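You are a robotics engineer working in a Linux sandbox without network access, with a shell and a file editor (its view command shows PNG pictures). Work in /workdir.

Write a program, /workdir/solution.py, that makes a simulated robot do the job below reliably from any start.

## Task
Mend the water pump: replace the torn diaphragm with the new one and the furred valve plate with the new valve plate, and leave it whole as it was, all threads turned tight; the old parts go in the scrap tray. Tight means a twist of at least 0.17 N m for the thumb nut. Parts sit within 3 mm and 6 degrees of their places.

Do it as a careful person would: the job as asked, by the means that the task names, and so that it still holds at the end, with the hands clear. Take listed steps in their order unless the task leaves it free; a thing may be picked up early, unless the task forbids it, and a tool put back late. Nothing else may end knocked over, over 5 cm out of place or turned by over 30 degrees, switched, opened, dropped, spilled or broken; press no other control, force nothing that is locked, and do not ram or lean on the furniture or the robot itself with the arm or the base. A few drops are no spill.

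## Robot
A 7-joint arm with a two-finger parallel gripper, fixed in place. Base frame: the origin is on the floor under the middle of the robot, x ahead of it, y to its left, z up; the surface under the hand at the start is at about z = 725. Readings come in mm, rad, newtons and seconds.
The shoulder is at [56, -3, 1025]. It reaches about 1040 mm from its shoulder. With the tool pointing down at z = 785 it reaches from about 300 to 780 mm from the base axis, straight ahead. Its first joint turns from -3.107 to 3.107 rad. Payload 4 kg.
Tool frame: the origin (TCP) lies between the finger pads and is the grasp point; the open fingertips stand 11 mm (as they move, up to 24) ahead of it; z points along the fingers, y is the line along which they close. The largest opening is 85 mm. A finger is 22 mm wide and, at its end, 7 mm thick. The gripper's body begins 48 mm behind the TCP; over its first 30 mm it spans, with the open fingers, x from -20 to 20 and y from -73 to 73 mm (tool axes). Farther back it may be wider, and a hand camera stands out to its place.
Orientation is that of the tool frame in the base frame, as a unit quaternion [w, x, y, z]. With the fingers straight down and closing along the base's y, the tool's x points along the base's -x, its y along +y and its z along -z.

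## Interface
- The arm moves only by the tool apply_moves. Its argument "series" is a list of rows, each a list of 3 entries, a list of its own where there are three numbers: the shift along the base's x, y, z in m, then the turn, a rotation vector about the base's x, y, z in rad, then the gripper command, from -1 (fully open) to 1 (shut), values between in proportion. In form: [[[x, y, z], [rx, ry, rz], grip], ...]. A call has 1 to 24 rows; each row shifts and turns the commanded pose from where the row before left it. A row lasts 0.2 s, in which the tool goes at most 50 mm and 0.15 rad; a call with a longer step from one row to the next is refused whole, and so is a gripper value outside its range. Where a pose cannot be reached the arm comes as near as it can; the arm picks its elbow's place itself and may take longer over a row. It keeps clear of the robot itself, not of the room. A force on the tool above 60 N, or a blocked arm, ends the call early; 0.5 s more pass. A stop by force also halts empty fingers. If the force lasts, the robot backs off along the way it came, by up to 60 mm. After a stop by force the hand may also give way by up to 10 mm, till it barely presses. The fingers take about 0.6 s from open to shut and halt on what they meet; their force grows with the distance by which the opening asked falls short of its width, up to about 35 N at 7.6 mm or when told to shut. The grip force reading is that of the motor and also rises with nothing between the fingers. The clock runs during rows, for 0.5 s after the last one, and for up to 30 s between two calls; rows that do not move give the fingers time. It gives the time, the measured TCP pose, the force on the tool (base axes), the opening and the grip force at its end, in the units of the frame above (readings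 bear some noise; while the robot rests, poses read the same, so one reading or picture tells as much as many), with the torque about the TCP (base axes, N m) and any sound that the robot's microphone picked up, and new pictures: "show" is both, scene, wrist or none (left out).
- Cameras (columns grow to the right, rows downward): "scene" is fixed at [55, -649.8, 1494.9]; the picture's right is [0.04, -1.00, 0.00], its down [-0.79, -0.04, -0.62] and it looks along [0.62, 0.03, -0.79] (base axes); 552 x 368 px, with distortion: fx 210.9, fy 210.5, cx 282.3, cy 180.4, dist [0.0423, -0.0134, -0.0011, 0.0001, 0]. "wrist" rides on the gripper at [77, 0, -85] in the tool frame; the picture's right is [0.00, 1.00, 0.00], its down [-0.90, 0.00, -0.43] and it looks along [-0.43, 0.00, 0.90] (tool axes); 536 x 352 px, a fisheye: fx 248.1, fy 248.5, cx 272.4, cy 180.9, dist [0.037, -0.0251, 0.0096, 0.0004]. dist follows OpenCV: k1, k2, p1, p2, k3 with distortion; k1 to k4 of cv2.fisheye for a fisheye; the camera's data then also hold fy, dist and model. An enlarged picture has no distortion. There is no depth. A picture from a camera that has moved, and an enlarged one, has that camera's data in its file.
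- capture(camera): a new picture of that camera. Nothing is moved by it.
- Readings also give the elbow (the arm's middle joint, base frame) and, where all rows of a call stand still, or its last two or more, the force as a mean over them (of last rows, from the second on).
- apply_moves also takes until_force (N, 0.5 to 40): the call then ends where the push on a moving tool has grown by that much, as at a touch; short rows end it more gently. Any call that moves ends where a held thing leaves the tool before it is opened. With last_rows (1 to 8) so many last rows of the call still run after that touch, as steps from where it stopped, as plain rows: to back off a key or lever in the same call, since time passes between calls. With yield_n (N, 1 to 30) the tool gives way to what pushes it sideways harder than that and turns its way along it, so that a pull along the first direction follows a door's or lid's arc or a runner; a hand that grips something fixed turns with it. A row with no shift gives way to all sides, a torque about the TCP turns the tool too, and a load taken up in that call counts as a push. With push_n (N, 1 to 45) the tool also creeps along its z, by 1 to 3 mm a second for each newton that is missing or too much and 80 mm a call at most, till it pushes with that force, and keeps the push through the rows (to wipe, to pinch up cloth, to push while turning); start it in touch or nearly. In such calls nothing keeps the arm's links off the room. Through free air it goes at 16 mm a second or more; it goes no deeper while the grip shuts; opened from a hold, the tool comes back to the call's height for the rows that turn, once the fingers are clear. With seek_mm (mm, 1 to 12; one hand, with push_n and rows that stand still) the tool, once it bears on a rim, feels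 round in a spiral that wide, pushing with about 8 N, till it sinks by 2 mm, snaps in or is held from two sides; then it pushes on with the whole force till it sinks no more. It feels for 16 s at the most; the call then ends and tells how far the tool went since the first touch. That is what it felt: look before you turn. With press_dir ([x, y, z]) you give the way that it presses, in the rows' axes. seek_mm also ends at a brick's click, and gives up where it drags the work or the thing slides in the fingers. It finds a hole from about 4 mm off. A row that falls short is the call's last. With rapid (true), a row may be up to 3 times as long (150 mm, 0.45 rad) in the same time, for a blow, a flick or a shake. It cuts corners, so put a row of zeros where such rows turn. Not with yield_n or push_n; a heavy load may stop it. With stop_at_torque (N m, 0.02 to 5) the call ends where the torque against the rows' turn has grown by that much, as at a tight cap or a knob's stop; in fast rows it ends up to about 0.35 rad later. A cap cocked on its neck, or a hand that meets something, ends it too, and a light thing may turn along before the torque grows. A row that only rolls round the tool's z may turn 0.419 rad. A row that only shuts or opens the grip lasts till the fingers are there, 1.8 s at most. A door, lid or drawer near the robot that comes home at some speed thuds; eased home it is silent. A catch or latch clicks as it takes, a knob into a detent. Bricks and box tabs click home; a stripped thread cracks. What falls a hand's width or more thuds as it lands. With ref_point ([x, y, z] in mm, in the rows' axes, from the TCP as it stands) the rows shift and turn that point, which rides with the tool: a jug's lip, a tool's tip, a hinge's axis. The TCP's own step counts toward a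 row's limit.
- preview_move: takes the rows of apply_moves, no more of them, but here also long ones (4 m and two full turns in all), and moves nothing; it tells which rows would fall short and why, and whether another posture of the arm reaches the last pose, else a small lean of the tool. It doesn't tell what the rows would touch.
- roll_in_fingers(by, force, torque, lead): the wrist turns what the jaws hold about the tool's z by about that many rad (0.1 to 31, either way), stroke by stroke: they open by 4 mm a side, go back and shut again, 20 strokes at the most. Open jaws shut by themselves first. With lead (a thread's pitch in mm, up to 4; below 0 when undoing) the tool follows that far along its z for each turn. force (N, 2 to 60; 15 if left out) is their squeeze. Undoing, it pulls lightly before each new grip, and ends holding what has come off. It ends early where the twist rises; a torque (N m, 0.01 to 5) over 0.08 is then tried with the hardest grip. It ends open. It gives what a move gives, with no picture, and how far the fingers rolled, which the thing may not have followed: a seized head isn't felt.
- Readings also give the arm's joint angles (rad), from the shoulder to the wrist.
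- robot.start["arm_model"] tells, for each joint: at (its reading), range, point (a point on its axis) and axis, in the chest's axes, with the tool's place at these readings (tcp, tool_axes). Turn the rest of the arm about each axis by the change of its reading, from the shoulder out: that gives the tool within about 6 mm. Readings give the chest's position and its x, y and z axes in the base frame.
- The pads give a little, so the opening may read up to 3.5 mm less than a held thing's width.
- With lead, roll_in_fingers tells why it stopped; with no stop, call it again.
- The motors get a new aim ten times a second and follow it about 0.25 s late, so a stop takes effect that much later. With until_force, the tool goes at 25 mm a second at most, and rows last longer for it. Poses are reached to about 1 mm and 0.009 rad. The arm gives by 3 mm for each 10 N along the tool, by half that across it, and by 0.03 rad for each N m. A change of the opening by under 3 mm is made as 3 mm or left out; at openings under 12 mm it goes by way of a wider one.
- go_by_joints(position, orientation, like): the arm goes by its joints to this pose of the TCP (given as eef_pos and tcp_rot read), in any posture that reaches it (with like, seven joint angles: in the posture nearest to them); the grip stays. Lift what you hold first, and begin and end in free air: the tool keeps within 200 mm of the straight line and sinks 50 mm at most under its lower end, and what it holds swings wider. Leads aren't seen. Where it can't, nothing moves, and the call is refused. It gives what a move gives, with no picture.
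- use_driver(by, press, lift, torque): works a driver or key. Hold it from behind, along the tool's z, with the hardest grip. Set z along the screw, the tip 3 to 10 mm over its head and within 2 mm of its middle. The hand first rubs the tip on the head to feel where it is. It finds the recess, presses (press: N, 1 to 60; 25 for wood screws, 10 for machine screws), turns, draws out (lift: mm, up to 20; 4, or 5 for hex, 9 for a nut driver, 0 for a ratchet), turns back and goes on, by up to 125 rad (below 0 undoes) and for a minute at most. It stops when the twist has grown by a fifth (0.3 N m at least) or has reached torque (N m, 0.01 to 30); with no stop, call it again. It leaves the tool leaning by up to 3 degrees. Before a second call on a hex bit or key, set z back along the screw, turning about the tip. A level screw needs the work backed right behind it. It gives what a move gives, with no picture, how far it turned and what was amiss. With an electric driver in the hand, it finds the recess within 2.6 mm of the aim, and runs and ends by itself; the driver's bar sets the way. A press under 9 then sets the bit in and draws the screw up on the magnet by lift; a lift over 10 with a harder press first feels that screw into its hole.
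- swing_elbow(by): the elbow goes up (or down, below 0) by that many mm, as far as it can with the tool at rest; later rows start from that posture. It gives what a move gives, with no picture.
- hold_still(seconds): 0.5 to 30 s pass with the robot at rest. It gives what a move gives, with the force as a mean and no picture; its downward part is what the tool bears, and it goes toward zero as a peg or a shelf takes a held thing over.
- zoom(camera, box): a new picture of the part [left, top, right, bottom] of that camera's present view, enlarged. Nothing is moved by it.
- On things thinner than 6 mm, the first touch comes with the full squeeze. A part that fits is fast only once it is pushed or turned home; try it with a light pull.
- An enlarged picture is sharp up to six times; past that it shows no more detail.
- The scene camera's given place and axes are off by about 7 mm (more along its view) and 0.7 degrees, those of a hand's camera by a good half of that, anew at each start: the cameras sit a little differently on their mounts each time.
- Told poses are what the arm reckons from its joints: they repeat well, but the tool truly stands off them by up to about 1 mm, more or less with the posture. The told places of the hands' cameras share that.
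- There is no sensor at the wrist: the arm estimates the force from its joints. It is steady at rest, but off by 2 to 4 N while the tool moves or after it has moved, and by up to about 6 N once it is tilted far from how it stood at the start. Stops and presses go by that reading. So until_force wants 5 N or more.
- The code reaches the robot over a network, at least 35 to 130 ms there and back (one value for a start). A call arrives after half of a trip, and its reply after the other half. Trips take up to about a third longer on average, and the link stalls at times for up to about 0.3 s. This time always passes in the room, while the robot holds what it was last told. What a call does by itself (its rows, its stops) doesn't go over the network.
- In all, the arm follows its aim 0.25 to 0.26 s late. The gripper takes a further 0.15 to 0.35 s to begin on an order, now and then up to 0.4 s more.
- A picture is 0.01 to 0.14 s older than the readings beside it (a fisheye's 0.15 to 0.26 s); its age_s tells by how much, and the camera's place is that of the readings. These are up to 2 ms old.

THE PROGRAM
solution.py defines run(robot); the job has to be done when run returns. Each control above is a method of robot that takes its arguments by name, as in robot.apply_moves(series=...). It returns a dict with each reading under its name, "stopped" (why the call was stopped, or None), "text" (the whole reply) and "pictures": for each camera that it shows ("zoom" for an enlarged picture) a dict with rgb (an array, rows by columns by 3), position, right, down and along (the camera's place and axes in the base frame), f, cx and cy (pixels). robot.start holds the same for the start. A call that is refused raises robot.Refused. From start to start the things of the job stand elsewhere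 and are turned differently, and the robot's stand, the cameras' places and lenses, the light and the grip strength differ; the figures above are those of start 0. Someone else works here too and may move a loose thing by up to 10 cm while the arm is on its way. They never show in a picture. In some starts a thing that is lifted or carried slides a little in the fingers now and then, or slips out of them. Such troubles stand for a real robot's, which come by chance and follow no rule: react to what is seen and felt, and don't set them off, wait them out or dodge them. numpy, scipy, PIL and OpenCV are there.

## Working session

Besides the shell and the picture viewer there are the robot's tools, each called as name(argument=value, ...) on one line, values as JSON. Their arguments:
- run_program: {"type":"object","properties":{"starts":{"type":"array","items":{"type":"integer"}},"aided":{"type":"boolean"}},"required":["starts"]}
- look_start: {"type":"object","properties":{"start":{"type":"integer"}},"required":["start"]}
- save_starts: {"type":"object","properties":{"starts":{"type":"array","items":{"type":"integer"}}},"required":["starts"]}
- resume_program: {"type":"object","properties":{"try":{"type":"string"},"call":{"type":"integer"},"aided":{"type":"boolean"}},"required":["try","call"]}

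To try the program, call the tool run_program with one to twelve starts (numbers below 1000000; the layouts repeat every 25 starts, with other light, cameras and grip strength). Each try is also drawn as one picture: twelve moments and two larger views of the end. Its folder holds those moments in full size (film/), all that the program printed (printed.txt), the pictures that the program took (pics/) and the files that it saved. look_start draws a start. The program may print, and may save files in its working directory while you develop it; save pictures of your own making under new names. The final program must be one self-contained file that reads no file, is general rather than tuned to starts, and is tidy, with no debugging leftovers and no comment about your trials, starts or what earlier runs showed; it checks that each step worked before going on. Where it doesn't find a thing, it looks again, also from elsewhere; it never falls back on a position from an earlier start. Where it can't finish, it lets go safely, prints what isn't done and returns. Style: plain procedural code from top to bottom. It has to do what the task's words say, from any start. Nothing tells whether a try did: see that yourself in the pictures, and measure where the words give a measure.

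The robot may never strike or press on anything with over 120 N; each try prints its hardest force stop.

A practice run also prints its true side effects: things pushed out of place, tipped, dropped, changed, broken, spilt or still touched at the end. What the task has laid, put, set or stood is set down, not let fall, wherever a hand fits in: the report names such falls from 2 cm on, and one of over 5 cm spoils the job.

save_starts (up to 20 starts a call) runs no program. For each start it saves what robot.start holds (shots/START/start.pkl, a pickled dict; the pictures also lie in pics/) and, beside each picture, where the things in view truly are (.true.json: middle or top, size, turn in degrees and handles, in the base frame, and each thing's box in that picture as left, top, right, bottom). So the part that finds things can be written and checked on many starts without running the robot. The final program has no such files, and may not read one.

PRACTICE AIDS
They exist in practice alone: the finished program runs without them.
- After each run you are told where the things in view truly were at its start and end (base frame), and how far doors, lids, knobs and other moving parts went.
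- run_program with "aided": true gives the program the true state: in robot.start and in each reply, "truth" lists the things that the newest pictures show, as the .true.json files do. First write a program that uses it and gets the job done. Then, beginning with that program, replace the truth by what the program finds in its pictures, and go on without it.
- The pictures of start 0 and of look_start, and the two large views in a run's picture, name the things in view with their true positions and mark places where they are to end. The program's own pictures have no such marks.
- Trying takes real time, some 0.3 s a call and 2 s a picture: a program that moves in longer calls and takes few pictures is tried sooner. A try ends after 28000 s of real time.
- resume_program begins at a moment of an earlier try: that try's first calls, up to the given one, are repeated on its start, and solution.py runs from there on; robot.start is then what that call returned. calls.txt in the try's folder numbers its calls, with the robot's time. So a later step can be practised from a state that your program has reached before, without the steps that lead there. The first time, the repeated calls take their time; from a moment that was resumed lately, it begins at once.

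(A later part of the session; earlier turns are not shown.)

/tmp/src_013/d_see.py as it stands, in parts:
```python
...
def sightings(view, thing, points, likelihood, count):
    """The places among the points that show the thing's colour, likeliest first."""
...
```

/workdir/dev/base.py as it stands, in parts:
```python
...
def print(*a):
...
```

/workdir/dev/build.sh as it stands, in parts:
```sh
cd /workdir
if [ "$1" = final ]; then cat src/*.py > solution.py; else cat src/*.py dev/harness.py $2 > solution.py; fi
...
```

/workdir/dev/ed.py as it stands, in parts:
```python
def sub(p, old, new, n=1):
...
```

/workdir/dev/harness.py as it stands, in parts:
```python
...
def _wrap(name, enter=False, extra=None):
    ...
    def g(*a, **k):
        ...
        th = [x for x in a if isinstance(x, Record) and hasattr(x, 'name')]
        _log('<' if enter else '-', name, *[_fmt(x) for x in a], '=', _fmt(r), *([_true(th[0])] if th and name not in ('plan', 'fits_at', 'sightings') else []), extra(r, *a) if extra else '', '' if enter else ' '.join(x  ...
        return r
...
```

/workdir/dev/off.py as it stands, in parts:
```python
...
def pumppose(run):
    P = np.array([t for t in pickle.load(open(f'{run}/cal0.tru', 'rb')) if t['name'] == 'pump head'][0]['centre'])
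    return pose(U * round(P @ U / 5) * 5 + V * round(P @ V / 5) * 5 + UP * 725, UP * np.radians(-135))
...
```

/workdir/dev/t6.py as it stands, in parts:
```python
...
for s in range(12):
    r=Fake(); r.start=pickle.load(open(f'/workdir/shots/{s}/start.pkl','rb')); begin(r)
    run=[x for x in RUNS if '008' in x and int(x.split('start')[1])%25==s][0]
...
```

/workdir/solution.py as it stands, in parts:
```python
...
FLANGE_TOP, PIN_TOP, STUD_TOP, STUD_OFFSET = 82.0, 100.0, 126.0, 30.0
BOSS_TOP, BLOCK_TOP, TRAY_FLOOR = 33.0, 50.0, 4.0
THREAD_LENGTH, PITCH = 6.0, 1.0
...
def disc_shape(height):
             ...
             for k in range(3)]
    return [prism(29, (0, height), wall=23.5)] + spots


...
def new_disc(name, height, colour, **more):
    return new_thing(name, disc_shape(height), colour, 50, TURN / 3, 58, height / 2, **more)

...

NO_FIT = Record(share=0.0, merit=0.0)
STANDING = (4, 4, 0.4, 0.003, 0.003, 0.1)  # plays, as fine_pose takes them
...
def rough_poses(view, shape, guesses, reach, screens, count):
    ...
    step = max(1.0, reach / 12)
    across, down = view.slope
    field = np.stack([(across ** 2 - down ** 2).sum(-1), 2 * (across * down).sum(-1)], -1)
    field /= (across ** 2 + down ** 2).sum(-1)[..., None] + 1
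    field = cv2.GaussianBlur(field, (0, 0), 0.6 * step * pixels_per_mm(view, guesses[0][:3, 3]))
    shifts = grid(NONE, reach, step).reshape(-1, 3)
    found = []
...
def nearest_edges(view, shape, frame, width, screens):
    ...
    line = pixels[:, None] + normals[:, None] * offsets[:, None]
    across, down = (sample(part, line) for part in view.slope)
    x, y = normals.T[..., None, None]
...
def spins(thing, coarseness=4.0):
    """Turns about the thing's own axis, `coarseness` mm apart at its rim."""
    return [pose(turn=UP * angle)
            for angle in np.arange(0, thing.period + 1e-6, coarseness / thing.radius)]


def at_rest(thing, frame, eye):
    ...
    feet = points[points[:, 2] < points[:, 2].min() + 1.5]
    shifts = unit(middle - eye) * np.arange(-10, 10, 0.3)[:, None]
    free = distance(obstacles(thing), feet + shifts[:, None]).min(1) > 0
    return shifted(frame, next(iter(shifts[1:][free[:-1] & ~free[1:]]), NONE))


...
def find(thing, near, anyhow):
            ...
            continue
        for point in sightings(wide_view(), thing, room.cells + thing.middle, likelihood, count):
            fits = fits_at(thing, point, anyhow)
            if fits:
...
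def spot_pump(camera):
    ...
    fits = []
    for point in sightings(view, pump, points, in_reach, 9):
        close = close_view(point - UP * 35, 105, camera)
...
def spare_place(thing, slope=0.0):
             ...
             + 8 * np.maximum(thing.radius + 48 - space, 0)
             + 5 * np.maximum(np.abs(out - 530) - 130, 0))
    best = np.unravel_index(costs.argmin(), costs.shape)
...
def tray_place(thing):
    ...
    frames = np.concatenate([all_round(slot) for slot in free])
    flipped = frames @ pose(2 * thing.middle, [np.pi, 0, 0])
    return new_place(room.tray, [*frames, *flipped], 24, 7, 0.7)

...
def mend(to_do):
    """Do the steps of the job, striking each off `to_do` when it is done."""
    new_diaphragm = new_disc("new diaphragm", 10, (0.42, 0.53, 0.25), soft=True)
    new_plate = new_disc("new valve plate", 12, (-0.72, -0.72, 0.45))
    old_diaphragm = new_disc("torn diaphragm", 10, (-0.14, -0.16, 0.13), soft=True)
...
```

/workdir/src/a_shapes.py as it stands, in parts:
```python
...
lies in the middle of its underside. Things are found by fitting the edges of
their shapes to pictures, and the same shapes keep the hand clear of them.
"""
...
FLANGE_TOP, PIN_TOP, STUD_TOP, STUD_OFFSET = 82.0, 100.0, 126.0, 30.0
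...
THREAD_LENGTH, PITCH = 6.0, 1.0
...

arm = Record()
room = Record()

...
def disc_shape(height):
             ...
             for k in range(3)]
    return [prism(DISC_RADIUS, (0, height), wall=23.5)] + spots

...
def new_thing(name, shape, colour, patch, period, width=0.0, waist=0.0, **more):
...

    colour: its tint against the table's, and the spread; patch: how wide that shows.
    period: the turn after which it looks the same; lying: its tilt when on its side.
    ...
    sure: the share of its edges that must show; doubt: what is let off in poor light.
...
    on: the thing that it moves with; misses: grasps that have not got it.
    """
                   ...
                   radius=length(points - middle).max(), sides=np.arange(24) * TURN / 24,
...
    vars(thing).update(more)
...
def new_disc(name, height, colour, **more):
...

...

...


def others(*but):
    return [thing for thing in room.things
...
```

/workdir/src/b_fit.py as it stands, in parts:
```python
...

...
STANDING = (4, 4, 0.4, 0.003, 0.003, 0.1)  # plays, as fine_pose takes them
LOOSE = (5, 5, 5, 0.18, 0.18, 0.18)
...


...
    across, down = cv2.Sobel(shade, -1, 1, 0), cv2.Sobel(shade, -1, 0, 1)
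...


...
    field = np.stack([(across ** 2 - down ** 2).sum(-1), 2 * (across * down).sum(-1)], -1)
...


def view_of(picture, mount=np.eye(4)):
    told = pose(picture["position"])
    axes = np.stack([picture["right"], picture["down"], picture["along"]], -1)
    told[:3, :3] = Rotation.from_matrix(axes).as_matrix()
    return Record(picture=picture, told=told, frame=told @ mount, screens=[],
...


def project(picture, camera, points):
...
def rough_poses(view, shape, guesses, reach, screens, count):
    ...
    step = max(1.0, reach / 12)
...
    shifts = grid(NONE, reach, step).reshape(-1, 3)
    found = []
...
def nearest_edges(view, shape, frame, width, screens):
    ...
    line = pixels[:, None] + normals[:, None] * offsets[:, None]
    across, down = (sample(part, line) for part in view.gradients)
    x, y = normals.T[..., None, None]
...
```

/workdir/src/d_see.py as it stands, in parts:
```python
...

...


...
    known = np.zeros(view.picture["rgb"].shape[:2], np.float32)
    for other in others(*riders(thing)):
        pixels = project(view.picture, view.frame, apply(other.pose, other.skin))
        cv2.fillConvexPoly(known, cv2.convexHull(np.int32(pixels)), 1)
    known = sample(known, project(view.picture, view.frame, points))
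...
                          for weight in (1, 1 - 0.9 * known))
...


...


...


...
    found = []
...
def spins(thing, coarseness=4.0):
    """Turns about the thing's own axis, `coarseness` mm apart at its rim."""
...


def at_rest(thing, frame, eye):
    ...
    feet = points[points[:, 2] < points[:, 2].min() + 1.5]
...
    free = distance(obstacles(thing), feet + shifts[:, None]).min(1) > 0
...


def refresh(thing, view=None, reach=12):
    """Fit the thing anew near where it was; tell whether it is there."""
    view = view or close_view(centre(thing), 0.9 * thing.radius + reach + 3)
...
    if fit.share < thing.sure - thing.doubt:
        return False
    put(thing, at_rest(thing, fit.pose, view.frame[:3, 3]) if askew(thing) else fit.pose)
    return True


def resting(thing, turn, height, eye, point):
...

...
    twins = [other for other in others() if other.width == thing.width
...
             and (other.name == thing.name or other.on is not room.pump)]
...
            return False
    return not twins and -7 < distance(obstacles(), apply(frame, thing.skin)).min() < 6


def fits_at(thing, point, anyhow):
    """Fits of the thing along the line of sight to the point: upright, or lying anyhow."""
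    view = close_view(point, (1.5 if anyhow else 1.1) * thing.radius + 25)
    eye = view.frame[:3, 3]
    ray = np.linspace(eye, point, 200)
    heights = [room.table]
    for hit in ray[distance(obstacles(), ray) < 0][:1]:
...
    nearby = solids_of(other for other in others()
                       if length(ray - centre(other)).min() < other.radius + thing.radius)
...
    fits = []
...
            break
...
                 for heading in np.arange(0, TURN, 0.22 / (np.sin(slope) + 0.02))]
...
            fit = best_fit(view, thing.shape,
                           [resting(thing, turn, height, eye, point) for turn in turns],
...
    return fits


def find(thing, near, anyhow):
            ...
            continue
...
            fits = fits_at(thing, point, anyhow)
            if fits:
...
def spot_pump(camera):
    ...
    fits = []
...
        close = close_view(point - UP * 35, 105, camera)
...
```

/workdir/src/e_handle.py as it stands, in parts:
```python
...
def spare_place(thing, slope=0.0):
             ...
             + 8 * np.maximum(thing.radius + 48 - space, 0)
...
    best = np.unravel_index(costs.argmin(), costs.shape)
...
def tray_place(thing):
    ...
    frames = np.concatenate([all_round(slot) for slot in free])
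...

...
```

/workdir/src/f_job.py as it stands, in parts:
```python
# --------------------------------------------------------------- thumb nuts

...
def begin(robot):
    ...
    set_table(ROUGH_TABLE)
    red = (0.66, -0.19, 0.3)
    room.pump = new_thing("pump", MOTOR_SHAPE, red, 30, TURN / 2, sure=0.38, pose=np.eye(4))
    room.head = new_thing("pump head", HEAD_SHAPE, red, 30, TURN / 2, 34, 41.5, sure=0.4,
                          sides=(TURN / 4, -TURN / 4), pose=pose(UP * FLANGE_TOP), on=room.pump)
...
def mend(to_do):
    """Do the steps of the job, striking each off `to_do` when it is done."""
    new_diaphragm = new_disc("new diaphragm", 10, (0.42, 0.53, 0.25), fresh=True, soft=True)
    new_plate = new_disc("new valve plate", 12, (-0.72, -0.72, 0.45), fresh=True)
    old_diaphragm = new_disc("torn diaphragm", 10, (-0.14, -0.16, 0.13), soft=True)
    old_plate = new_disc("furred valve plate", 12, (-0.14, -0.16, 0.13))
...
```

View /workdir/pics/m.png

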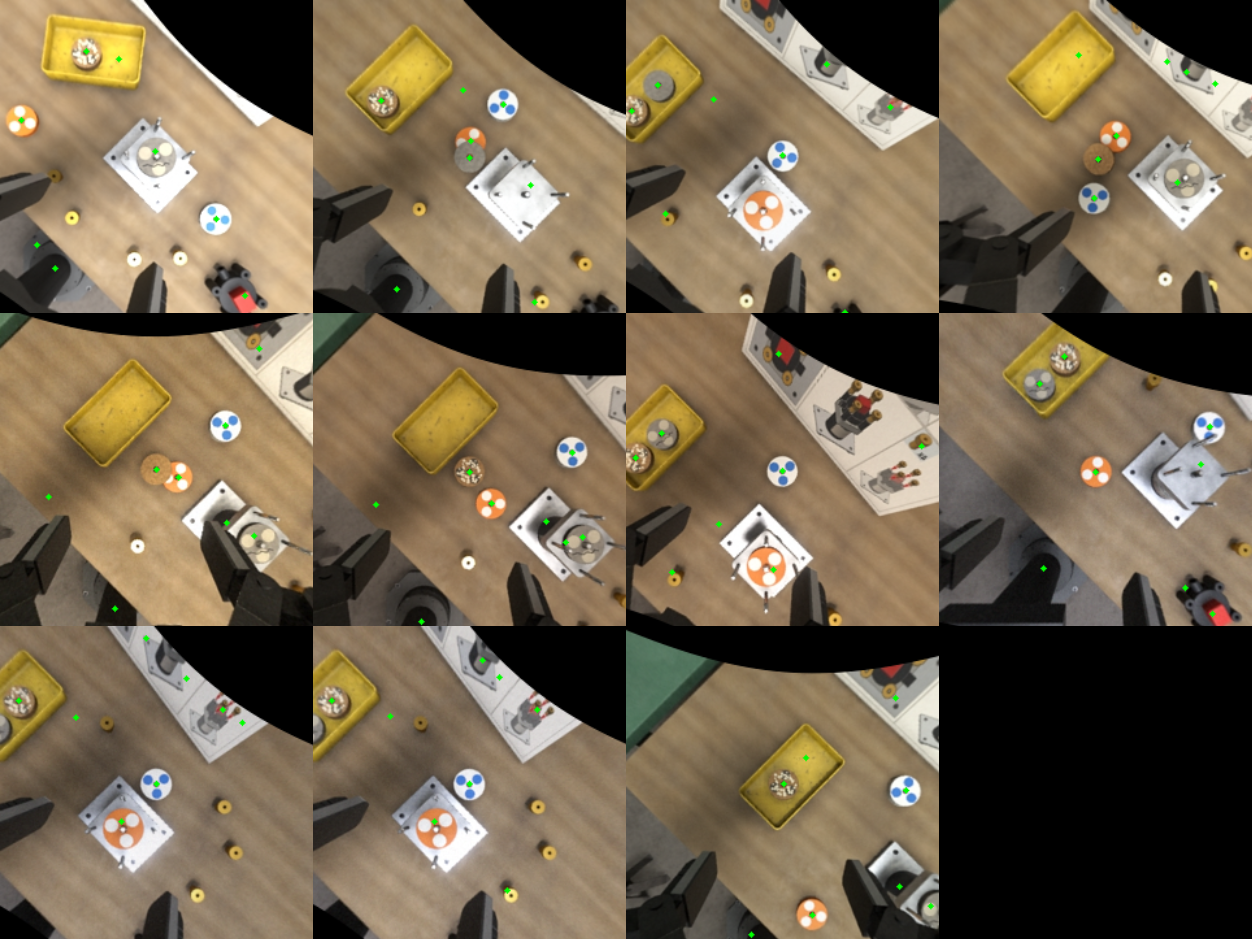

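```bash
cd /workdir && python3 - <<'E'
exec(open('dev/ed.py').read())
C='src/c_move.py'; D='src/d_see.py'; H='src/e_handle.py'; A='src/a_shapes.py'; J='src/f_job.py'; B='src/b_fit.py'
fn(B,'view_of','''
def gradients(rgb):
    """How fast each colour changes across and down the picture, against its grain."""
    shade = cv2.GaussianBlur(np.log(rgb.astype(np.float32) + 30), (0, 0), 1.2)
    across, down = cv2.Sobel(shade, -1, 1, 0), cv2.Sobel(shade, -1, 0, 1)
    grain = 0.02 + 3 * np.median(np.sqrt((across ** 2 + down ** 2).sum(-1)))
    return across / grain, down / grain


def edge_field(across, down):
    """The cosine and sine of twice each edge's direction; they fade where there is no edge."""
    field = np.stack([(across ** 2 - down ** 2).sum(-1), 2 * (across * down).sum(-1)], -1)
    return field / ((across ** 2 + down ** 2).sum(-1)[..., None] + 1)


def view_of(picture, mount=np.eye(4)):
    told = pose(picture["position"])
    axes = np.stack([picture["right"], picture["down"], picture["along"]], -1)
    told[:3, :3] = Rotation.from_matrix(axes).as_matrix()
    return Record(picture=picture, told=told, frame=told @ mount, screens=[],
                  gradients=gradients(picture["rgb"]))
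''')
sub(B,'''    across, down = view.slope
    field = np.stack([(across ** 2 - down ** 2).sum(-1), 2 * (across * down).sum(-1)], -1)
    field /= (across ** 2 + down ** 2).sum(-1)[..., None] + 1
    field = cv2.GaussianBlur(field, (0, 0), 0.6 * step * pixels_per_mm(view, guesses[0][:3, 3]))
''','''    blur = 0.6 * step * pixels_per_mm(view, guesses[0][:3, 3])
    field = cv2.GaussianBlur(edge_field(*view.gradients), (0, 0), blur)
''')
sub(B,'for part in view.slope)','for part in view.gradients)')
fn(D,'sightings','''
def coloured_like(thing, view, points):
    return length(tints(view, points)[..., :2] - thing.colour[:2]) < thing.colour[2]


def colour_scores(view, thing, points):
    """How much of the thing's colour shows round each point of a level grid."""
    known = np.zeros(view.picture["rgb"].shape[:2], np.float32)
    for other in others(*riders(thing)):
        pixels = project(view.picture, view.frame, apply(other.pose, other.skin))
        cv2.fillConvexPoly(known, cv2.convexHull(np.int32(pixels)), 1)
    known = sample(known, project(view.picture, view.frame, points))
    match = np.float32(coloured_like(thing, view, points))
    share, unexplained = (cv2.GaussianBlur(match * weight, (0, 0), thing.patch / 3 / CELL)
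                          for weight in (1, 1 - 0.9 * known))
    return (share > 0.12) * (np.minimum(unexplained, 0.25) + 0.25 * unexplained)


def ring_scores(view, points):
    """How clearly a disc, on the table or on the pump, shows at each point of a level grid."""
    plan_view = sample(view.picture["rgb"], project(view.picture, view.frame, points))
    cosines, sines = np.moveaxis(edge_field(*gradients(plan_view)), -1, 0)
    x, y, _ = np.moveaxis(grid(NONE, 48, CELL), -1, 0)
    twice, scores = 2 * np.arctan2(y, x), 0
    for radius in (DISC_RADIUS, 1.35 * DISC_RADIUS):
        ring = np.exp(-((np.hypot(x, y) - radius) / CELL) ** 2)
        match = (cv2.filter2D(cosines, -1, ring * np.cos(twice))
                 + cv2.filter2D(sines, -1, ring * np.sin(twice))) / ring.sum()
        scores = np.maximum(scores, 3 * (match - 0.45))
    for known in (other for other in others() if other.disc):
        scores[off_sight(centre(known), view.frame[:3, 3], points) < 15] = 0
    return scores


def off_sight(place, eye, points):
    """How far the place lies from the lines of sight to the points."""
    return length(np.cross(place - eye, unit(points - eye)))


def peaks(scores, points, apart, count):
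    """The points that score best, some way apart."""
    found = []
    while scores.max() > 0 and len(found) < count:
        found.append(points[np.unravel_index(scores.argmax(), scores.shape)])
        scores = scores * (length(points - found[-1]) > apart)
    return found
''')
sub(D,'''    shifts = unit(middle - eye) * np.arange(-10, 10, 0.3)[:, None]
    free = distance(obstacles(thing), feet + shifts[:, None]).min(1) > 0
    return shifted(frame, next(iter(shifts[1:][free[:-1] & ~free[1:]]), NONE))
''','''    shifts = unit(middle - eye) * np.arange(-15, 15, 0.3)[:, None]
    free = distance(obstacles(thing), feet + shifts[:, None]).min(1) > 0
    return shifted(frame, min(shifts[1:][free[:-1] & ~free[1:]], key=length, default=NONE))
''')
fn(D,'refresh','''
def refresh(thing, view=None, reach=12):
    """Fit the thing anew near where it was; tell whether it is there."""
    view = view or close_view(centre(thing), 0.9 * thing.radius + reach + 3)
    stances = [[shifted(thing.pose, NONE, UP * aside / thing.radius) for aside in (0, -5, 5)]]
    if thing.fresh:
        stances += [thing.pose @ way_up @ spins(thing) for way_up in (np.eye(4), overturned(thing))]
    fit = max((best_fit(view, whole_shape(thing), guesses, reach,
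                        LOOSE if askew(thing) else STANDING, solids_of(others(*riders(thing))), 2)
               for guesses in stances), key=lambda fit: fit.merit)
    if fit.share < thing.sure - thing.doubt:
        return False
    put(thing, at_rest(thing, fit.pose, view.frame[:3, 3]) if askew(thing) else fit.pose)
    return True
''')
fn(D,'plausible','''
def plausible(view, thing, frame):
    """Whether the thing could be there: not in the air, in another, or just one like it."""
    eye, middle = view.frame[:3, 3], apply(frame, thing.middle)
    twins = [other for other in others() if other.width == thing.width
             and off_sight(centre(other), eye, middle) < 7
             and (other.name == thing.name or other.on is not room.pump)]
    if thing.disc:
        face = apply(frame, grid(thing.middle, 20, 1.0))
        twins += [other for other in room.things if other.fresh and other is not thing
                  and coloured_like(other, view, face).mean() > 0.25]
        if abs(unit(middle - eye) @ frame[:3, 2]) < 0.35:  # edge on, it looks like any line
            return False
    return not twins and -7 < distance(obstacles(), apply(frame, thing.skin)).min() < 6
''')
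fn(D,'fits_at','''
def fits_at(thing, point, anyhow):
    """Fits of the thing along the line of sight to the point: upright, or lying anyhow."""
    view = close_view(point, (1.5 if anyhow else 1.1) * thing.radius + 25)
    eye = view.frame[:3, 3]
    ray = np.linspace(eye, point, 200)
    heights = [room.table]
    for hit in ray[distance(obstacles(), ray) < 0][:1]:
        heights += [hit[2] - 5, hit[2] + 20] if anyhow and hit[2] > room.table + 30 else []
    nearby = solids_of(other for other in others()
                       if length(ray - centre(other)).min() < other.radius + thing.radius)
    leaning = np.arange(0.3, 1.3, 0.3)
    fits = []
    for slopes in ([0], [np.pi], [thing.lying], leaning, np.pi - leaning)[:5 if anyhow else 1]:
        if len(slopes) > 1 and not nearby and any(fit.share > 0.6 for fit in fits):
            break
        turns = [pose(turn=UP * heading) @ pose(turn=[slope, 0, 0]) @ spin
                 for slope in slopes for spin in spins(thing, 14 if slope else 4)
                 for heading in np.arange(0, TURN, 0.22 / (np.sin(slope) + 0.02))]
        for height in heights:
            fit = best_fit(view, thing.shape,
                           [resting(thing, turn, height, eye, point) for turn in turns],
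                           min(24, 1.2 * thing.radius), FALLEN if anyhow else STANDING, nearby)
            if fit.share > thing.sure + 0.03:
                fit.pose = at_rest(thing, fit.pose, eye) if anyhow else fit.pose
                fits += [fit] if plausible(view, thing, fit.pose) else []
    return fits
''')
sub(D,'''        for point in sightings(wide_view(), thing, room.cells + thing.middle, likelihood, count):
''','''        view, points = wide_view(), room.cells + thing.middle
        scores = colour_scores(view, thing, points)
        if anyhow and thing.disc:
            scores += ring_scores(view, points)
        for point in peaks(scores * likelihood, points, 0.8 * thing.patch + 8, count):
''')
sub(D,'for point in sightings(view, pump, points, in_reach, 9):','for point in peaks(colour_scores(view, pump, points) * in_reach, points, 32, 9):')
sub(D,'''    return [pose(turn=UP * angle)
            for angle in np.arange(0, thing.period + 1e-6, coarseness / thing.radius)]
''','''    return np.array([pose(turn=UP * angle)
                     for angle in np.arange(0, thing.period + 1e-6, coarseness / thing.radius)])
''')
sub(B,'LOOSE = (5, 5, 5, 0.18, 0.18, 0.18)\n','LOOSE = (5, 5, 5, 0.18, 0.18, 0.18)\nFALLEN = (6, 6, 10, 0.18, 0.18, 0.18)\n')
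sub(B,'NO_FIT = Record(share=0.0, merit=0.0)','NO_FIT = Record(share=0.0, merit=-np.inf)')
sub(H,'''    flipped = frames @ pose(2 * thing.middle, [np.pi, 0, 0])
    return new_place(room.tray, [*frames, *flipped], 24, 7, 0.7)''','''    return new_place(room.tray, [*frames, *(frames @ overturned(thing))], 24, 7, 0.7)''')
sub(H,'+ 5 * np.maximum(np.abs(out - 530) - 130, 0))','+ 5 * np.maximum(np.abs(out - 550) - (50 if slope else 110), 0))')
sub(A,'''def others(*but):''','''def overturned(thing):
    return pose(2 * thing.middle, [np.pi, 0, 0])


def others(*but):''')
sub(A,'''    return new_thing(name, disc_shape(height), colour, 50, TURN / 3, 58, height / 2, **more)''','''    return new_thing(name, disc_shape(height), colour, 50, TURN / 3, 2 * DISC_RADIUS, height / 2,
                     disc=True, **more)''')
sub(A,'''                   lying=TURN / 4, soft=False, sure=0.5, doubt=0.0, pose=None, on=None,
                   misses=[])''','''                   lying=TURN / 4, disc=False, fresh=False, soft=False, sure=0.5, doubt=0.0,
                   pose=None, on=None, misses=[])''')
sub(A,'''    on: the thing that it moves with;''','''    fresh: it is a new disc, whose colour tells it apart and whose spots show its top.
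    on: the thing that it moves with;''')
sub(A,'prism(29, (0, height), wall=23.5)','prism(DISC_RADIUS, (0, height), wall=23.5)')
sub(A,'BOSS_TOP, BLOCK_TOP, TRAY_FLOOR = 33.0, 50.0, 4.0','BOSS_TOP, BLOCK_TOP, TRAY_FLOOR, DISC_RADIUS = 33.0, 50.0, 4.0, 29.0')
sub(J,'(0.42, 0.53, 0.25), soft=True)','(0.42, 0.53, 0.25), fresh=True, soft=True)')
sub(J,'(-0.72, -0.72, 0.45))','(-0.72, -0.72, 0.45), fresh=True)')
E
cat > dev/t10.py <<'E'
from t9 import *
from t7 import scene
import off
for run, call, true, name in cases():
    v = view_of(picture(run, call)); eye = v.frame[:3, 3]; p = eye + (true + UP * 5 - eye) * (731 - eye[2]) / (true[2] + 5 - eye[2])
    room.things = []; pts = grid(p, 550, CELL); sc = ring_scores(v, pts)
    out = []
    room.tint = np.zeros(3); t = tints(v, pts); room.tint = np.nanmedian(t[length(pts - p) < 190], axis=0)
    a, b = new_disc('a', 10, (0.42, 0.53, 0.25)), new_disc('b', 12, (-0.72, -0.72, 0.45))
    for q in peaks(sc, pts, 48, 6):
        i = np.unravel_index(length(pts - q).argmin(), sc.shape); f = grid(q, 20, 1.0)
        out.append(f'{sc[i]:.2f}' + '*' * int(length(q - p) < 15) + f'({coloured_like(a, v, f).mean():.2f},{coloured_like(b, v, f).mean():.2f})')
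    print(run[-7:], name, *out)
E
cd dev; python3 t10.py; (python3 t8.py 1 nut 1.31 > /tmp/a.txt & python3 t8.py 2 disc 3.1416 > /tmp/b.txt; wait; paste /tmp/a.txt /tmp/b.txt)
```

```text
start53  torn diaphragm  1.39(0.00,0.27) 1.17(0.00,0.00) 1.07(0.11,0.00) 0.86*(0.00,0.00) 0.19(0.00,0.00) 0.19(0.00,0.00)
start75  torn diaphragm  1.39(0.00,0.34) 1.12(0.00,0.00) 0.87*(0.00,0.00) 0.75(0.00,0.00) 0.22(0.00,0.00) 0.19(0.00,0.00)
start75  new valve plate  1.36*(0.00,0.34) 1.36(0.00,0.00) 1.07(0.00,0.00) 0.99(0.00,0.00) 0.29(0.00,0.00) 0.25(0.00,0.00)
start77  furred valve plate  1.38(0.00,0.34) 1.14(0.00,0.00) 0.96(0.38,0.00) 0.62*(0.00,0.00) 0.19(0.00,0.00) 0.16(0.00,0.00)
start79  furred valve plate  1.39(0.00,0.38) 0.62(0.01,0.00) 0.42(0.00,0.00) 0.35(0.00,0.00) 0.25(0.00,0.00) 0.23(0.00,0.00)
start80  furred valve plate  1.43(0.00,0.35) 1.24(0.30,0.00) 0.82*(0.00,0.00) 0.44(0.00,0.00) 0.44(0.00,0.00) 0.32(0.00,0.00)
start80  new valve plate  1.41*(0.00,0.32) 1.26(0.00,0.00) 1.11(0.01,0.00) 1.03(0.09,0.00) 0.32(0.00,0.00) 0.31(0.00,0.00)
start85  new diaphragm  1.33(0.00,0.00) 1.18*(0.36,0.00) 1.15(0.00,0.00) 1.03(0.00,0.30) 0.39(0.01,0.00) 0.28(0.00,0.00)
start85  new valve plate  1.34*(0.00,0.31) 1.31(0.00,0.00) 1.02(0.00,0.00) 0.93(0.15,0.00) 0.31(0.00,0.00) 0.15(0.00,0.00)
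start85  new valve plate  1.31*(0.00,0.31) 1.28(0.00,0.00) 1.08(0.00,0.00) 0.93(0.14,0.00) 0.27(0.00,0.00) 0.19(0.00,0.00)
start86  furred valve plate  1.33(0.00,0.34) 1.31(0.04,0.00) 0.93*(0.00,0.00) 0.47(0.00,0.00) 0.47(0.00,0.00) 0.44(0.00,0.00)
0 75>0 | 75>0 | 75>0	0 90>0 | 90>0 | 90>9
1 0 | 75>0 | 0	1 90>0 | 124>90>0 | 90>0
2 92>0 | 75>0 | 9	2 90>0 | 90>0 | 90>0
3 9 | 0 | 9	3 107>0 | 90>0 | 90>0
4 9 | 0 | 0	4 90>0 | 90>0 | 90>0
5 0 | 9 | 0	5 90>0 | 90>0 | 90>0
6 0 | 0 | 0	6 90>9 | 90>9 | 90>9
7 75>0 | 0 | 9	7 90>0 | 90>0 | 90>0
8 0 | 0 | 9	8 90>0 | 90>0 | 90>0
9 75>0 | 75>0 | 9	9 124>0 | 90>0 | 90>0
10 0 | 75>0 | 0	10 90>0 | 90>0 | 90>0
11 0 | 75>0 | 0	11 90>0 | 90>0 | 90>0
```

```bash
cd /workdir && python3 - <<'E'
exec(open('dev/ed.py').read())
D='src/d_see.py'; B='src/b_fit.py'
sub(B,'def gradients(rgb):','def gradients(rgb, blur=1.2, caution=3):')
sub(B,'(0, 0), 1.2)','(0, 0), blur)')
sub(B,'0.02 + 3 * np.median','0.02 + caution * np.median')
sub(D,'edge_field(*gradients(plan_view))','edge_field(*gradients(plan_view, 0.8, 1))')
E
cd dev; python3 t10.py | sed -E 's/\([0-9.,]*\)//g'; cat > t11.py <<'E'
from off import *
import re
ims=[]
for run in sorted(glob.glob('/workdir/runs/01[2-3]_*')):
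    caps = [int(l.split()[0]) for l in open(f'{run}/calls.txt') if l.split()[-1] == 'capture']
    L = open(f'{run}/log.txt').read().split('\n'); num = lambda l: int(l.split()[1][1:]); at = lambda l: np.array(re.findall(r'at\[([^\]]*)\]', l)[0].split(), float)
    pump = at(next(l for l in L if '- calibrate' in l)) * (1, 1, 0) + UP * 725; c = max(k for k in caps if k <= num(next(l for l in L if 'map_table' in l)))
    room.things = []; room.tint = np.zeros(3); pts = grid(pump, 200, CELL); d = length(pts - pump); room.tint = np.nanmedian(tints(view_of(picture(run, c)), pts)[(d > 110) & (d < 190)], axis=0)
    l = next(l for l in L if '< find new diaphragm' in l); v = view_of(picture(run, max(k for k in caps if k <= num(l)))); p = at(l)
    pts = grid(p, 60, CELL); t = tints(v, pts); th = new_disc('a', 10, (0.42, 0.53, 0.25)); m = (length(pts - p) < 27) & (t[..., 0] > 0.15)
    sh = cv2.GaussianBlur(np.float32(coloured_like(th, v, pts)), (0, 0), 50 / 3 / CELL).max()
    print(run[-11:], f'{sh:.2f}', np.percentile(t[m][:, 0], [25, 50, 90]), np.percentile(t[m][:, 1], [25, 50, 90]), room.tint)
    ims.append(cv2.resize(sample(v.picture['rgb'], project(v.picture, v.frame, grid(p, 45, 1.0))), None, fx=1.3, fy=1.3))
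sheet(ims, 8)
E
python3 t11.py
```

```text
start53  torn diaphragm  1.48 1.26 1.25 1.25* 0.41 0.38
start75  torn diaphragm  1.44 1.22 1.15* 0.72 0.29 0.29
start75  new valve plate  1.49 1.41* 1.28 1.14 0.42 0.33
start77  furred valve plate  1.43 1.35 1.12 0.94* 0.35 0.27
start79  furred valve plate  1.45 0.82* 0.48 0.45 0.33 0.30
start80  furred valve plate  1.48 1.37 0.97* 0.90 0.42 0.30
start80  new valve plate  1.46* 1.38 1.23 1.22 0.31 0.29
start85  new diaphragm  1.42 1.33* 1.24 1.09 0.42 0.30
start85  new valve plate  1.41 1.39* 1.19 1.10 0.29 0.28
start85  new valve plate  1.39 1.36* 1.19 1.16 0.33 0.22
start86  furred valve plate  1.42 1.37 1.05* 0.67 0.51 0.44
012_start50 0.26 [0.27 0.34 0.4 ] [0.22 0.33 0.49] [0.13 0.22 4.95]
012_start51 0.28 [0.27 0.35 0.4 ] [0.22 0.38 0.53] [0.14 0.24 4.94]
012_start52 0.24 [0.2  0.24 0.31] [0.33 0.41 0.52] [0.2  0.27 5.11]
012_start53 0.19 [0.17 0.19 0.27] [0.43 0.5  0.59] [0.15 0.22 5.16]
012_start54 0.24 [0.25 0.32 0.37] [0.22 0.39 0.53] [0.15 0.25 4.84]
012_start55 0.28 [0.25 0.33 0.4 ] [0.22 0.36 0.54] [0.13 0.25 4.71]
012_start56 0.34 [0.27 0.34 0.36] [0.32 0.48 0.57] [0.17 0.26 4.78]
012_start57 0.14 [0.24 0.29 0.34] [0.15 0.26 0.39] [0.17 0.25 4.88]
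012_start58 0.14 [0.22 0.26 0.36] [0.18 0.27 0.4 ] [0.24 0.29 4.8 ]
012_start59 0.19 [0.23 0.27 0.31] [0.21 0.31 0.42] [0.22 0.33 4.83]
012_start60 0.32 [0.3  0.37 0.43] [0.26 0.41 0.58] [0.12 0.21 4.83]
012_start61 0.31 [0.3  0.38 0.44] [0.23 0.39 0.56] [0.18 0.23 5.04]
013_start51 0.28 [0.27 0.35 0.39] [0.22 0.38 0.52] [0.14 0.24 4.9 ]
013_start53 0.23 [0.18 0.2  0.28] [0.43 0.49 0.58] [0.15 0.22 5.11]
013_start58 0.13 [0.22 0.26 0.37] [0.17 0.27 0.41] [0.24 0.29 4.8 ]
013_start75 0.30 [0.28 0.35 0.39] [0.25 0.41 0.53] [0.15 0.25 4.94]
013_start77 0.29 [0.21 0.3  0.36] [0.22 0.35 0.51] [0.15 0.26 4.93]
013_start79 0.22 [0.24 0.28 0.31] [0.26 0.35 0.43] [0.19 0.32 4.93]
013_start80 0.28 [0.27 0.34 0.4 ] [0.25 0.38 0.53] [0.2  0.27 4.81]
013_start81 0.26 [0.26 0.3  0.34] [0.27 0.39 0.48] [0.18 0.28 4.93]
013_start82 0.18 [0.25 0.31 0.36] [0.18 0.28 0.39] [0.08 0.15 4.79]
013_start84 0.31 [0.25 0.32 0.38] [0.24 0.4  0.56] [0.15 0.31 4.84]
013_start85 0.33 [0.29 0.38 0.44] [0.25 0.42 0.59] [0.14 0.18 4.8 ]
013_start86 0.26 [0.28 0.36 0.42] [0.21 0.34 0.49] [0.13 0.25 4.87]
```

save_starts(starts=[100,101,102,103,104,105,106,107,108,109,110,111,125,126,127,128,129,130,131,132])

```text
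shots/100: start.pkl, pics/000_scene.true.json, pics/000_wrist.true.json
shots/101: start.pkl, pics/000_scene.true.json, pics/000_wrist.true.json
shots/102: start.pkl, pics/000_scene.true.json, pics/000_wrist.true.json
shots/103: start.pkl, pics/000_scene.true.json, pics/000_wrist.true.json
shots/104: start.pkl, pics/000_scene.true.json, pics/000_wrist.true.json
shots/105: start.pkl, pics/000_scene.true.json, pics/000_wrist.true.json
shots/106: start.pkl, pics/000_scene.true.json, pics/000_wrist.true.json
shots/107: start.pkl, pics/000_scene.true.json, pics/000_wrist.true.json
shots/108: start.pkl, pics/000_scene.true.json, pics/000_wrist.true.json
shots/109: start.pkl, pics/000_scene.true.json, pics/000_wrist.true.json
shots/110: start.pkl, pics/000_scene.true.json, pics/000_wrist.true.json
shots/111: start.pkl, pics/000_scene.true.json, pics/000_wrist.true.json
shots/125: start.pkl, pics/000_scene.true.json, pics/000_wrist.true.json
shots/126: start.pkl, pics/000_scene.true.json, pics/000_wrist.true.json
shots/127: start.pkl, pics/000_scene.true.json, pics/000_wrist.true.json
shots/128: start.pkl, pics/000_scene.true.json, pics/000_wrist.true.json
shots/129: start.pkl, pics/000_scene.true.json, pics/000_wrist.true.json
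shots/130: start.pkl, pics/000_scene.true.json, pics/000_wrist.true.json
shots/131: start.pkl, pics/000_scene.true.json, pics/000_wrist.true.json
shots/132: start.pkl, pics/000_scene.true.json, pics/000_wrist.true.json
```

save_starts(starts=[133,134,135,136,150,151,152,153,154,155,156,157,158,159,160,161,175,176,177,178])

```text
shots/133: start.pkl, pics/000_scene.true.json, pics/000_wrist.true.json
shots/134: start.pkl, pics/000_scene.true.json, pics/000_wrist.true.json
shots/135: start.pkl, pics/000_scene.true.json, pics/000_wrist.true.json
shots/136: start.pkl, pics/000_scene.true.json, pics/000_wrist.true.json
shots/150: start.pkl, pics/000_scene.true.json, pics/000_wrist.true.json
shots/151: start.pkl, pics/000_scene.true.json, pics/000_wrist.true.json
shots/152: start.pkl, pics/000_scene.true.json, pics/000_wrist.true.json
shots/153: start.pkl, pics/000_scene.true.json, pics/000_wrist.true.json
shots/154: start.pkl, pics/000_scene.true.json, pics/000_wrist.true.json
shots/155: start.pkl, pics/000_scene.true.json, pics/000_wrist.true.json
shots/156: start.pkl, pics/000_scene.true.json, pics/000_wrist.true.json
shots/157: start.pkl, pics/000_scene.true.json, pics/000_wrist.true.json
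shots/158: start.pkl, pics/000_scene.true.json, pics/000_wrist.true.json
shots/159: start.pkl, pics/000_scene.true.json, pics/000_wrist.true.json
shots/160: start.pkl, pics/000_scene.true.json, pics/000_wrist.true.json
shots/161: start.pkl, pics/000_scene.true.json, pics/000_wrist.true.json
shots/175: start.pkl, pics/000_scene.true.json, pics/000_wrist.true.json
shots/176: start.pkl, pics/000_scene.true.json, pics/000_wrist.true.json
shots/177: start.pkl, pics/000_scene.true.json, pics/000_wrist.true.json
shots/178: start.pkl, pics/000_scene.true.json, pics/000_wrist.true.json
```

save_starts(starts=[179,180,181,182,183,184,185,186,200,201,202,203,204,205,206,207,208,209,210,211])

```text
shots/179: start.pkl, pics/000_scene.true.json, pics/000_wrist.true.json
shots/180: start.pkl, pics/000_scene.true.json, pics/000_wrist.true.json
shots/181: start.pkl, pics/000_scene.true.json, pics/000_wrist.true.json
shots/182: start.pkl, pics/000_scene.true.json, pics/000_wrist.true.json
shots/183: start.pkl, pics/000_scene.true.json, pics/000_wrist.true.json
shots/184: start.pkl, pics/000_scene.true.json, pics/000_wrist.true.json
shots/185: start.pkl, pics/000_scene.true.json, pics/000_wrist.true.json
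shots/186: start.pkl, pics/000_scene.true.json, pics/000_wrist.true.json
shots/200: start.pkl, pics/000_scene.true.json, pics/000_wrist.true.json
shots/201: start.pkl, pics/000_scene.true.json, pics/000_wrist.true.json
shots/202: start.pkl, pics/000_scene.true.json, pics/000_wrist.true.json
shots/203: start.pkl, pics/000_scene.true.json, pics/000_wrist.true.json
shots/204: start.pkl, pics/000_scene.true.json, pics/000_wrist.true.json
shots/205: start.pkl, pics/000_scene.true.json, pics/000_wrist.true.json
shots/206: start.pkl, pics/000_scene.true.json, pics/000_wrist.true.json
shots/207: start.pkl, pics/000_scene.true.json, pics/000_wrist.true.json
shots/208: start.pkl, pics/000_scene.true.json, pics/000_wrist.true.json
shots/209: start.pkl, pics/000_scene.true.json, pics/000_wrist.true.json
shots/210: start.pkl, pics/000_scene.true.json, pics/000_wrist.true.json
shots/211: start.pkl, pics/000_scene.true.json, pics/000_wrist.true.json
```

```bash
cd /workdir; cat > dev/t12.py <<'E'
from off import *
class Fake: pass
COL = {'new diaphragm': ((0.42, 0.53, 0.25), 50), 'new valve plate': ((-0.72, -0.72, 0.45), 50), 'scrap': ((0.0, 0.8, 0.28), 130), 'pump head': ((0.66, -0.19, 0.3), 30), 'thumb nut': ((0.1, 0.65, 0.36), 25)}
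exec(' '.join(sys.argv[1:]))
res = {}; cloud = {k: [] for k in [*COL, 'table']}; us = []; ims = []
for d in sorted(glob.glob('/workdir/shots/*'), key=lambda d: int(d.split('/')[-1])):
    r = Fake(); r.start = pickle.load(open(d + '/start.pkl', 'rb')); begin(r); s = int(d.split('/')[-1])
    tj = json.load(open(d + '/pics/000_wrist.true.json')); tj = tj if isinstance(tj, list) else next(v for v in tj.values() if isinstance(v, list))
    T = {t['name']: np.array(t.get('centre', t.get('top')), float) for t in tj}
    if 'pump head' not in T: print(s, 'no head'); continue
    def share(v, name, p, tag):
        c, patch = COL[name]; pts = grid(p, 120, CELL); t = tints(v, pts)
        sh = cv2.GaussianBlur(np.float32(length(t[..., :2] - c[:2]) < c[2]), (0, 0), patch / 3 / CELL)[length(pts - p) < 22].max()
        res.setdefault(tag, []).append((round(float(sh), 2), s)); return t[length(pts - p) < patch / 2]
    v = view_of(r.start['pictures']['wrist'])
    share(v, 'pump head', T['pump head'] + UP * 25, 'head raw wrist'); share(view_of(r.start['pictures']['scene']), 'pump head', T['pump head'] + UP * 25, 'head raw scene')
    foot = T['pump head'] * (1, 1, 0) + UP * 725; pts = grid(foot, 200, CELL); dd = length(pts - foot); t = tints(v, pts)[(dd > 110) & (dd < 190)]; u = np.nanmedian(t, axis=0); room.tint = room.tint + u; us.append(room.tint)
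    cloud['table'].append((t - u)[::30])
    for name in COL:
        if name in T: cloud[name].append(share(v, name, T[name] + UP * (25 if 'head' in name else 0), name))
    ims.append((room.tint, r.start['pictures']['wrist']['rgb']))
for k, v in res.items(): print(k, len(v), sorted(v)[:7], 'median', np.median([x[0] for x in v]))
print(np.percentile(us, [0, 10, 50, 90, 100], axis=0))
out = []
for k, v in cloud.items():
    t = np.concatenate(v); t = t[np.isfinite(t[:, 0])]; h = np.histogram2d(-t[:, 1], t[:, 0], 300, [[-1.5, 1.5]] * 2)[0]; im = np.dstack([np.uint8(np.clip(np.log1p(h) * 70, 0, 255))] * 3).copy()
    for g in range(0, 300, 50): im[g, ::3] = im[::3, g] = (0, 90, 160)
    for n, (c, _) in COL.items(): cv2.circle(im, (int(150 + 100 * c[0]), int(150 - 100 * c[1])), int(100 * c[2]), (255, 0, 0) if n == k else (0, 90, 0))
    cv2.putText(im, k, (4, 290), 0, .5, (255, 255, 0)); out.append(im)
sheet(out, 3)
E
cd dev && python3 t12.py
```

```text
head raw wrist 72 [(0.0, 4), (0.0, 151), (0.0, 185), (0.19, 203), (0.29, 0), (0.3, 176), (0.3, 186)] median 0.67
head raw scene 72 [(0.06, 102), (0.06, 183), (0.29, 185), (0.36, 131), (0.38, 100), (0.43, 106), (0.45, 7)] median 0.78
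new diaphragm 72 [(0.0, 4), (0.0, 8), (0.0, 10), (0.0, 109), (0.0, 129), (0.0, 183), (0.0, 203)] median 0.16
new valve plate 72 [(0.0, 5), (0.0, 9), (0.0, 11), (0.0, 105), (0.0, 126), (0.0, 134), (0.0, 158)] median 0.16
scrap 72 [(0.0, 4), (0.0, 102), (0.0, 108), (0.0, 129), (0.0, 158), (0.0, 182), (0.06, 177)] median 0.76
pump head 72 [(0.0, 4), (0.0, 151), (0.0, 185), (0.31, 0), (0.34, 132), (0.36, 177), (0.36, 182)] median 0.77
thumb nut 72 [(0.0, 4), (0.0, 6), (0.0, 151), (0.0, 161), (0.0, 205), (0.12, 131), (0.14, 5)] median 0.705
[[0.11 0.16 4.56]
 [0.12 0.2  4.7 ]
 [0.17 0.25 4.85]
 [0.2  0.3  5.02]
 [0.23 0.32 5.24]]
```

View /workdir/pics/m.png

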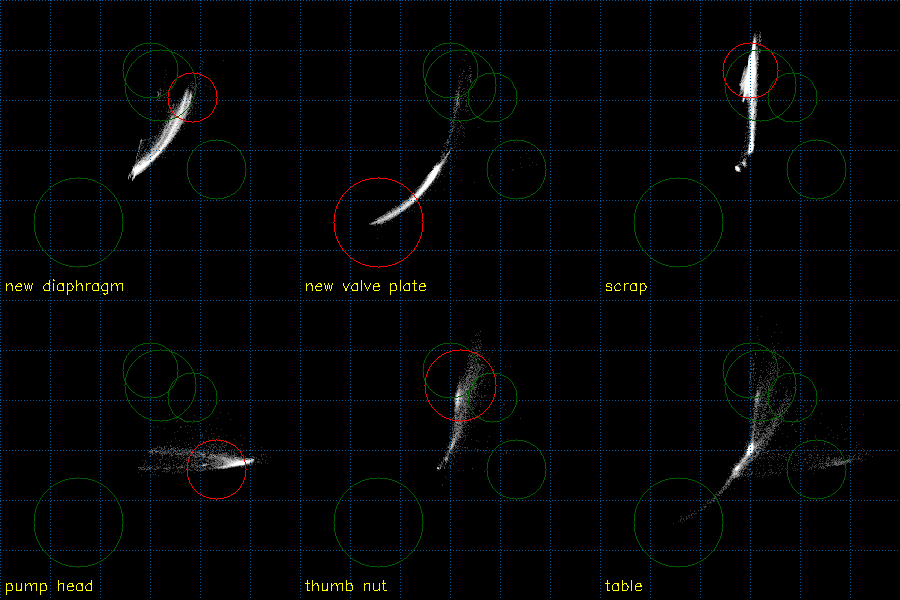

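```bash
cd /workdir && python3 - <<'E'
exec(open('dev/ed.py').read())
D='src/d_see.py'; A='src/a_shapes.py'; J='src/f_job.py'
fn(D,'coloured_like','''
def coloured_like(thing, view, points):
    hue, spread, least = thing.colour
    red, yellow, _ = np.moveaxis(tints(view, points), -1, 0)
    return (np.abs(np.arctan2(yellow, red) - hue) < spread) & (np.hypot(red, yellow) > least)
''')
sub(A,"colour: its tint against the table's, and the spread; patch: how wide that shows.","colour: its hue against the table, the spread of that, and its least strength.\n    patch: how wide the colour shows.")
sub(J,'red = (0.66, -0.19, 0.3)\n    ','')
sub(J,'MOTOR_SHAPE, red,','MOTOR_SHAPE, RED,'); sub(J,'HEAD_SHAPE, red,','HEAD_SHAPE, RED,')
sub(J,'(0.1, 0.65, 0.36)','BRASS'); sub(J,'(0.0, 0.8, 0.28)','YELLOW'); sub(J,'(0.42, 0.53, 0.25)','ORANGE'); sub(J,'(-0.72, -0.72, 0.45)','BLUE'); sub(J,'(-0.14, -0.16, 0.13)','GREY',2)
sub(A,'''
arm = Record()''','''RED, ORANGE, BRASS = (-0.2, 0.4, 0.36), (0.93, 0.33, 0.27), (1.4, 0.28, 0.26)
YELLOW, BLUE, GREY = (1.57, 0.22, 0.35), (-2.35, 0.3, 0.47), (-2.2, 0.5, 0.12)

arm = Record()''')
T='dev/t12.py'
s=open(T).read()
a=s.index('COL = '); b=s.index('\n',a)
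s=s[:a]+"COL = {'new diaphragm': (ORANGE, 50), 'new valve plate': (BLUE, 50), 'scrap': (YELLOW, 130), 'pump head': (RED, 30), 'thumb nut': (BRASS, 25)}; low = []"+s[b:]
s=s.replace("np.float32(length(t[..., :2] - c[:2]) < c[2])","np.float32(coloured_like(Record(colour=c), v, pts))")
s=s.replace("        res.setdefault","        if sh < 0.16: im = sample(v.picture['rgb'], project(v.picture, v.frame, grid(p, 70, 1.5))); cv2.putText(im, f'{s} {tag[-7:]}', (1, 10), 0, .35, (0, 255, 0)); low.append((tag, im))\n        res.setdefault")
s=s[:s.index('out = []')]+"sheet([x[1] for x in sorted(low, key=lambda x: x[0])], 12)\n"
open(T,'w').write(s)
E
cd dev && python3 t12.py
```

```text
head raw wrist 72 [(0.0, 4), (0.0, 151), (0.0, 185), (0.43, 0), (0.76, 178), (0.78, 153), (0.78, 181)] median 0.87
head raw scene 72 [(0.15, 183), (0.39, 7), (0.41, 102), (0.59, 209), (0.6, 185), (0.66, 157), (0.68, 106)] median 0.805
new diaphragm 72 [(0.0, 4), (0.0, 109), (0.0, 129), (0.0, 203), (0.01, 183), (0.02, 8), (0.08, 177)] median 0.335
new valve plate 72 [(0.0, 5), (0.0, 9), (0.0, 11), (0.0, 105), (0.0, 126), (0.0, 134), (0.0, 158)] median 0.24
scrap 72 [(0.0, 4), (0.0, 108), (0.0, 129), (0.0, 158), (0.0, 182), (0.01, 102), (0.07, 177)] median 0.79
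pump head 72 [(0.0, 4), (0.0, 151), (0.0, 185), (0.4, 0), (0.77, 178), (0.78, 153), (0.78, 206)] median 0.87
thumb nut 72 [(0.0, 4), (0.0, 6), (0.0, 151), (0.0, 161), (0.0, 205), (0.13, 5), (0.2, 158)] median 0.73
[[0.11 0.16 4.56]
 [0.12 0.2  4.7 ]
 [0.17 0.25 4.85]
 [0.2  0.3  5.02]
 [0.23 0.32 5.24]]
```

View /workdir/pics/m.png

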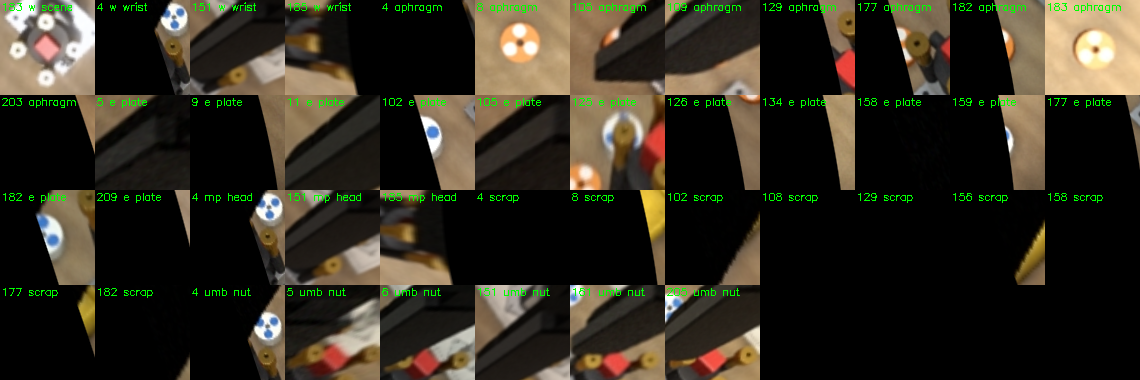

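```bash
cd /workdir/dev && sed -i 's/(0.42, 0.53, 0.25)/ORANGE/; s/(-0.72, -0.72, 0.45)/BLUE/; s/48, 6)/48, 4)/' t10.py t11.py && python3 t10.py && python3 t11.py | awk '{printf "%s ", $2}'
```

```text
start53  torn diaphragm  1.48(0.00,0.32) 1.26(0.20,0.00) 1.25(0.00,0.00) 1.25*(0.00,0.00)
start75  torn diaphragm  1.44(0.00,0.41) 1.22(0.02,0.00) 1.15*(0.00,0.00) 0.72(0.00,0.00)
start75  new valve plate  1.49(0.00,0.00) 1.41*(0.00,0.40) 1.28(0.23,0.00) 1.14(0.03,0.00)
start77  furred valve plate  1.43(0.00,0.39) 1.35(0.00,0.00) 1.12(0.48,0.00) 0.94*(0.01,0.00)
start79  furred valve plate  1.45(0.00,0.44) 0.82*(0.02,0.00) 0.48(0.00,0.00) 0.45(0.00,0.00)
start80  furred valve plate  1.48(0.00,0.42) 1.37(0.43,0.00) 0.97*(0.00,0.00) 0.90(0.00,0.00)
start80  new valve plate  1.46*(0.00,0.37) 1.38(0.00,0.00) 1.23(0.31,0.00) 1.22(0.03,0.00)
start85  new diaphragm  1.42(0.00,0.00) 1.33*(0.46,0.00) 1.24(0.00,0.00) 1.09(0.00,0.35)
start85  new valve plate  1.41(0.00,0.00) 1.39*(0.00,0.36) 1.19(0.29,0.00) 1.10(0.02,0.00)
start85  new valve plate  1.39(0.00,0.00) 1.36*(0.00,0.36) 1.19(0.28,0.00) 1.16(0.02,0.00)
start86  furred valve plate  1.42(0.37,0.00) 1.37(0.00,0.41) 1.05*(0.00,0.00) 0.67(0.00,0.00)
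0.40 0.41 0.39 0.33 0.38 0.41 0.44 0.28 0.33 0.34 0.44 0.40 0.41 0.37 0.33 0.42 0.41 0.38 0.41 0.41 0.32 0.42 0.44 0.39 
```

```bash
cd /workdir && sed -i 's/coloured_like(other, view, face).mean() > 0.25/coloured_like(other, view, face).mean() > 0.15/' src/d_see.py && sh dev/build.sh dev && python3 -m pyflakes solution.py 2>/dev/null | head
```

```text
(no output)
```

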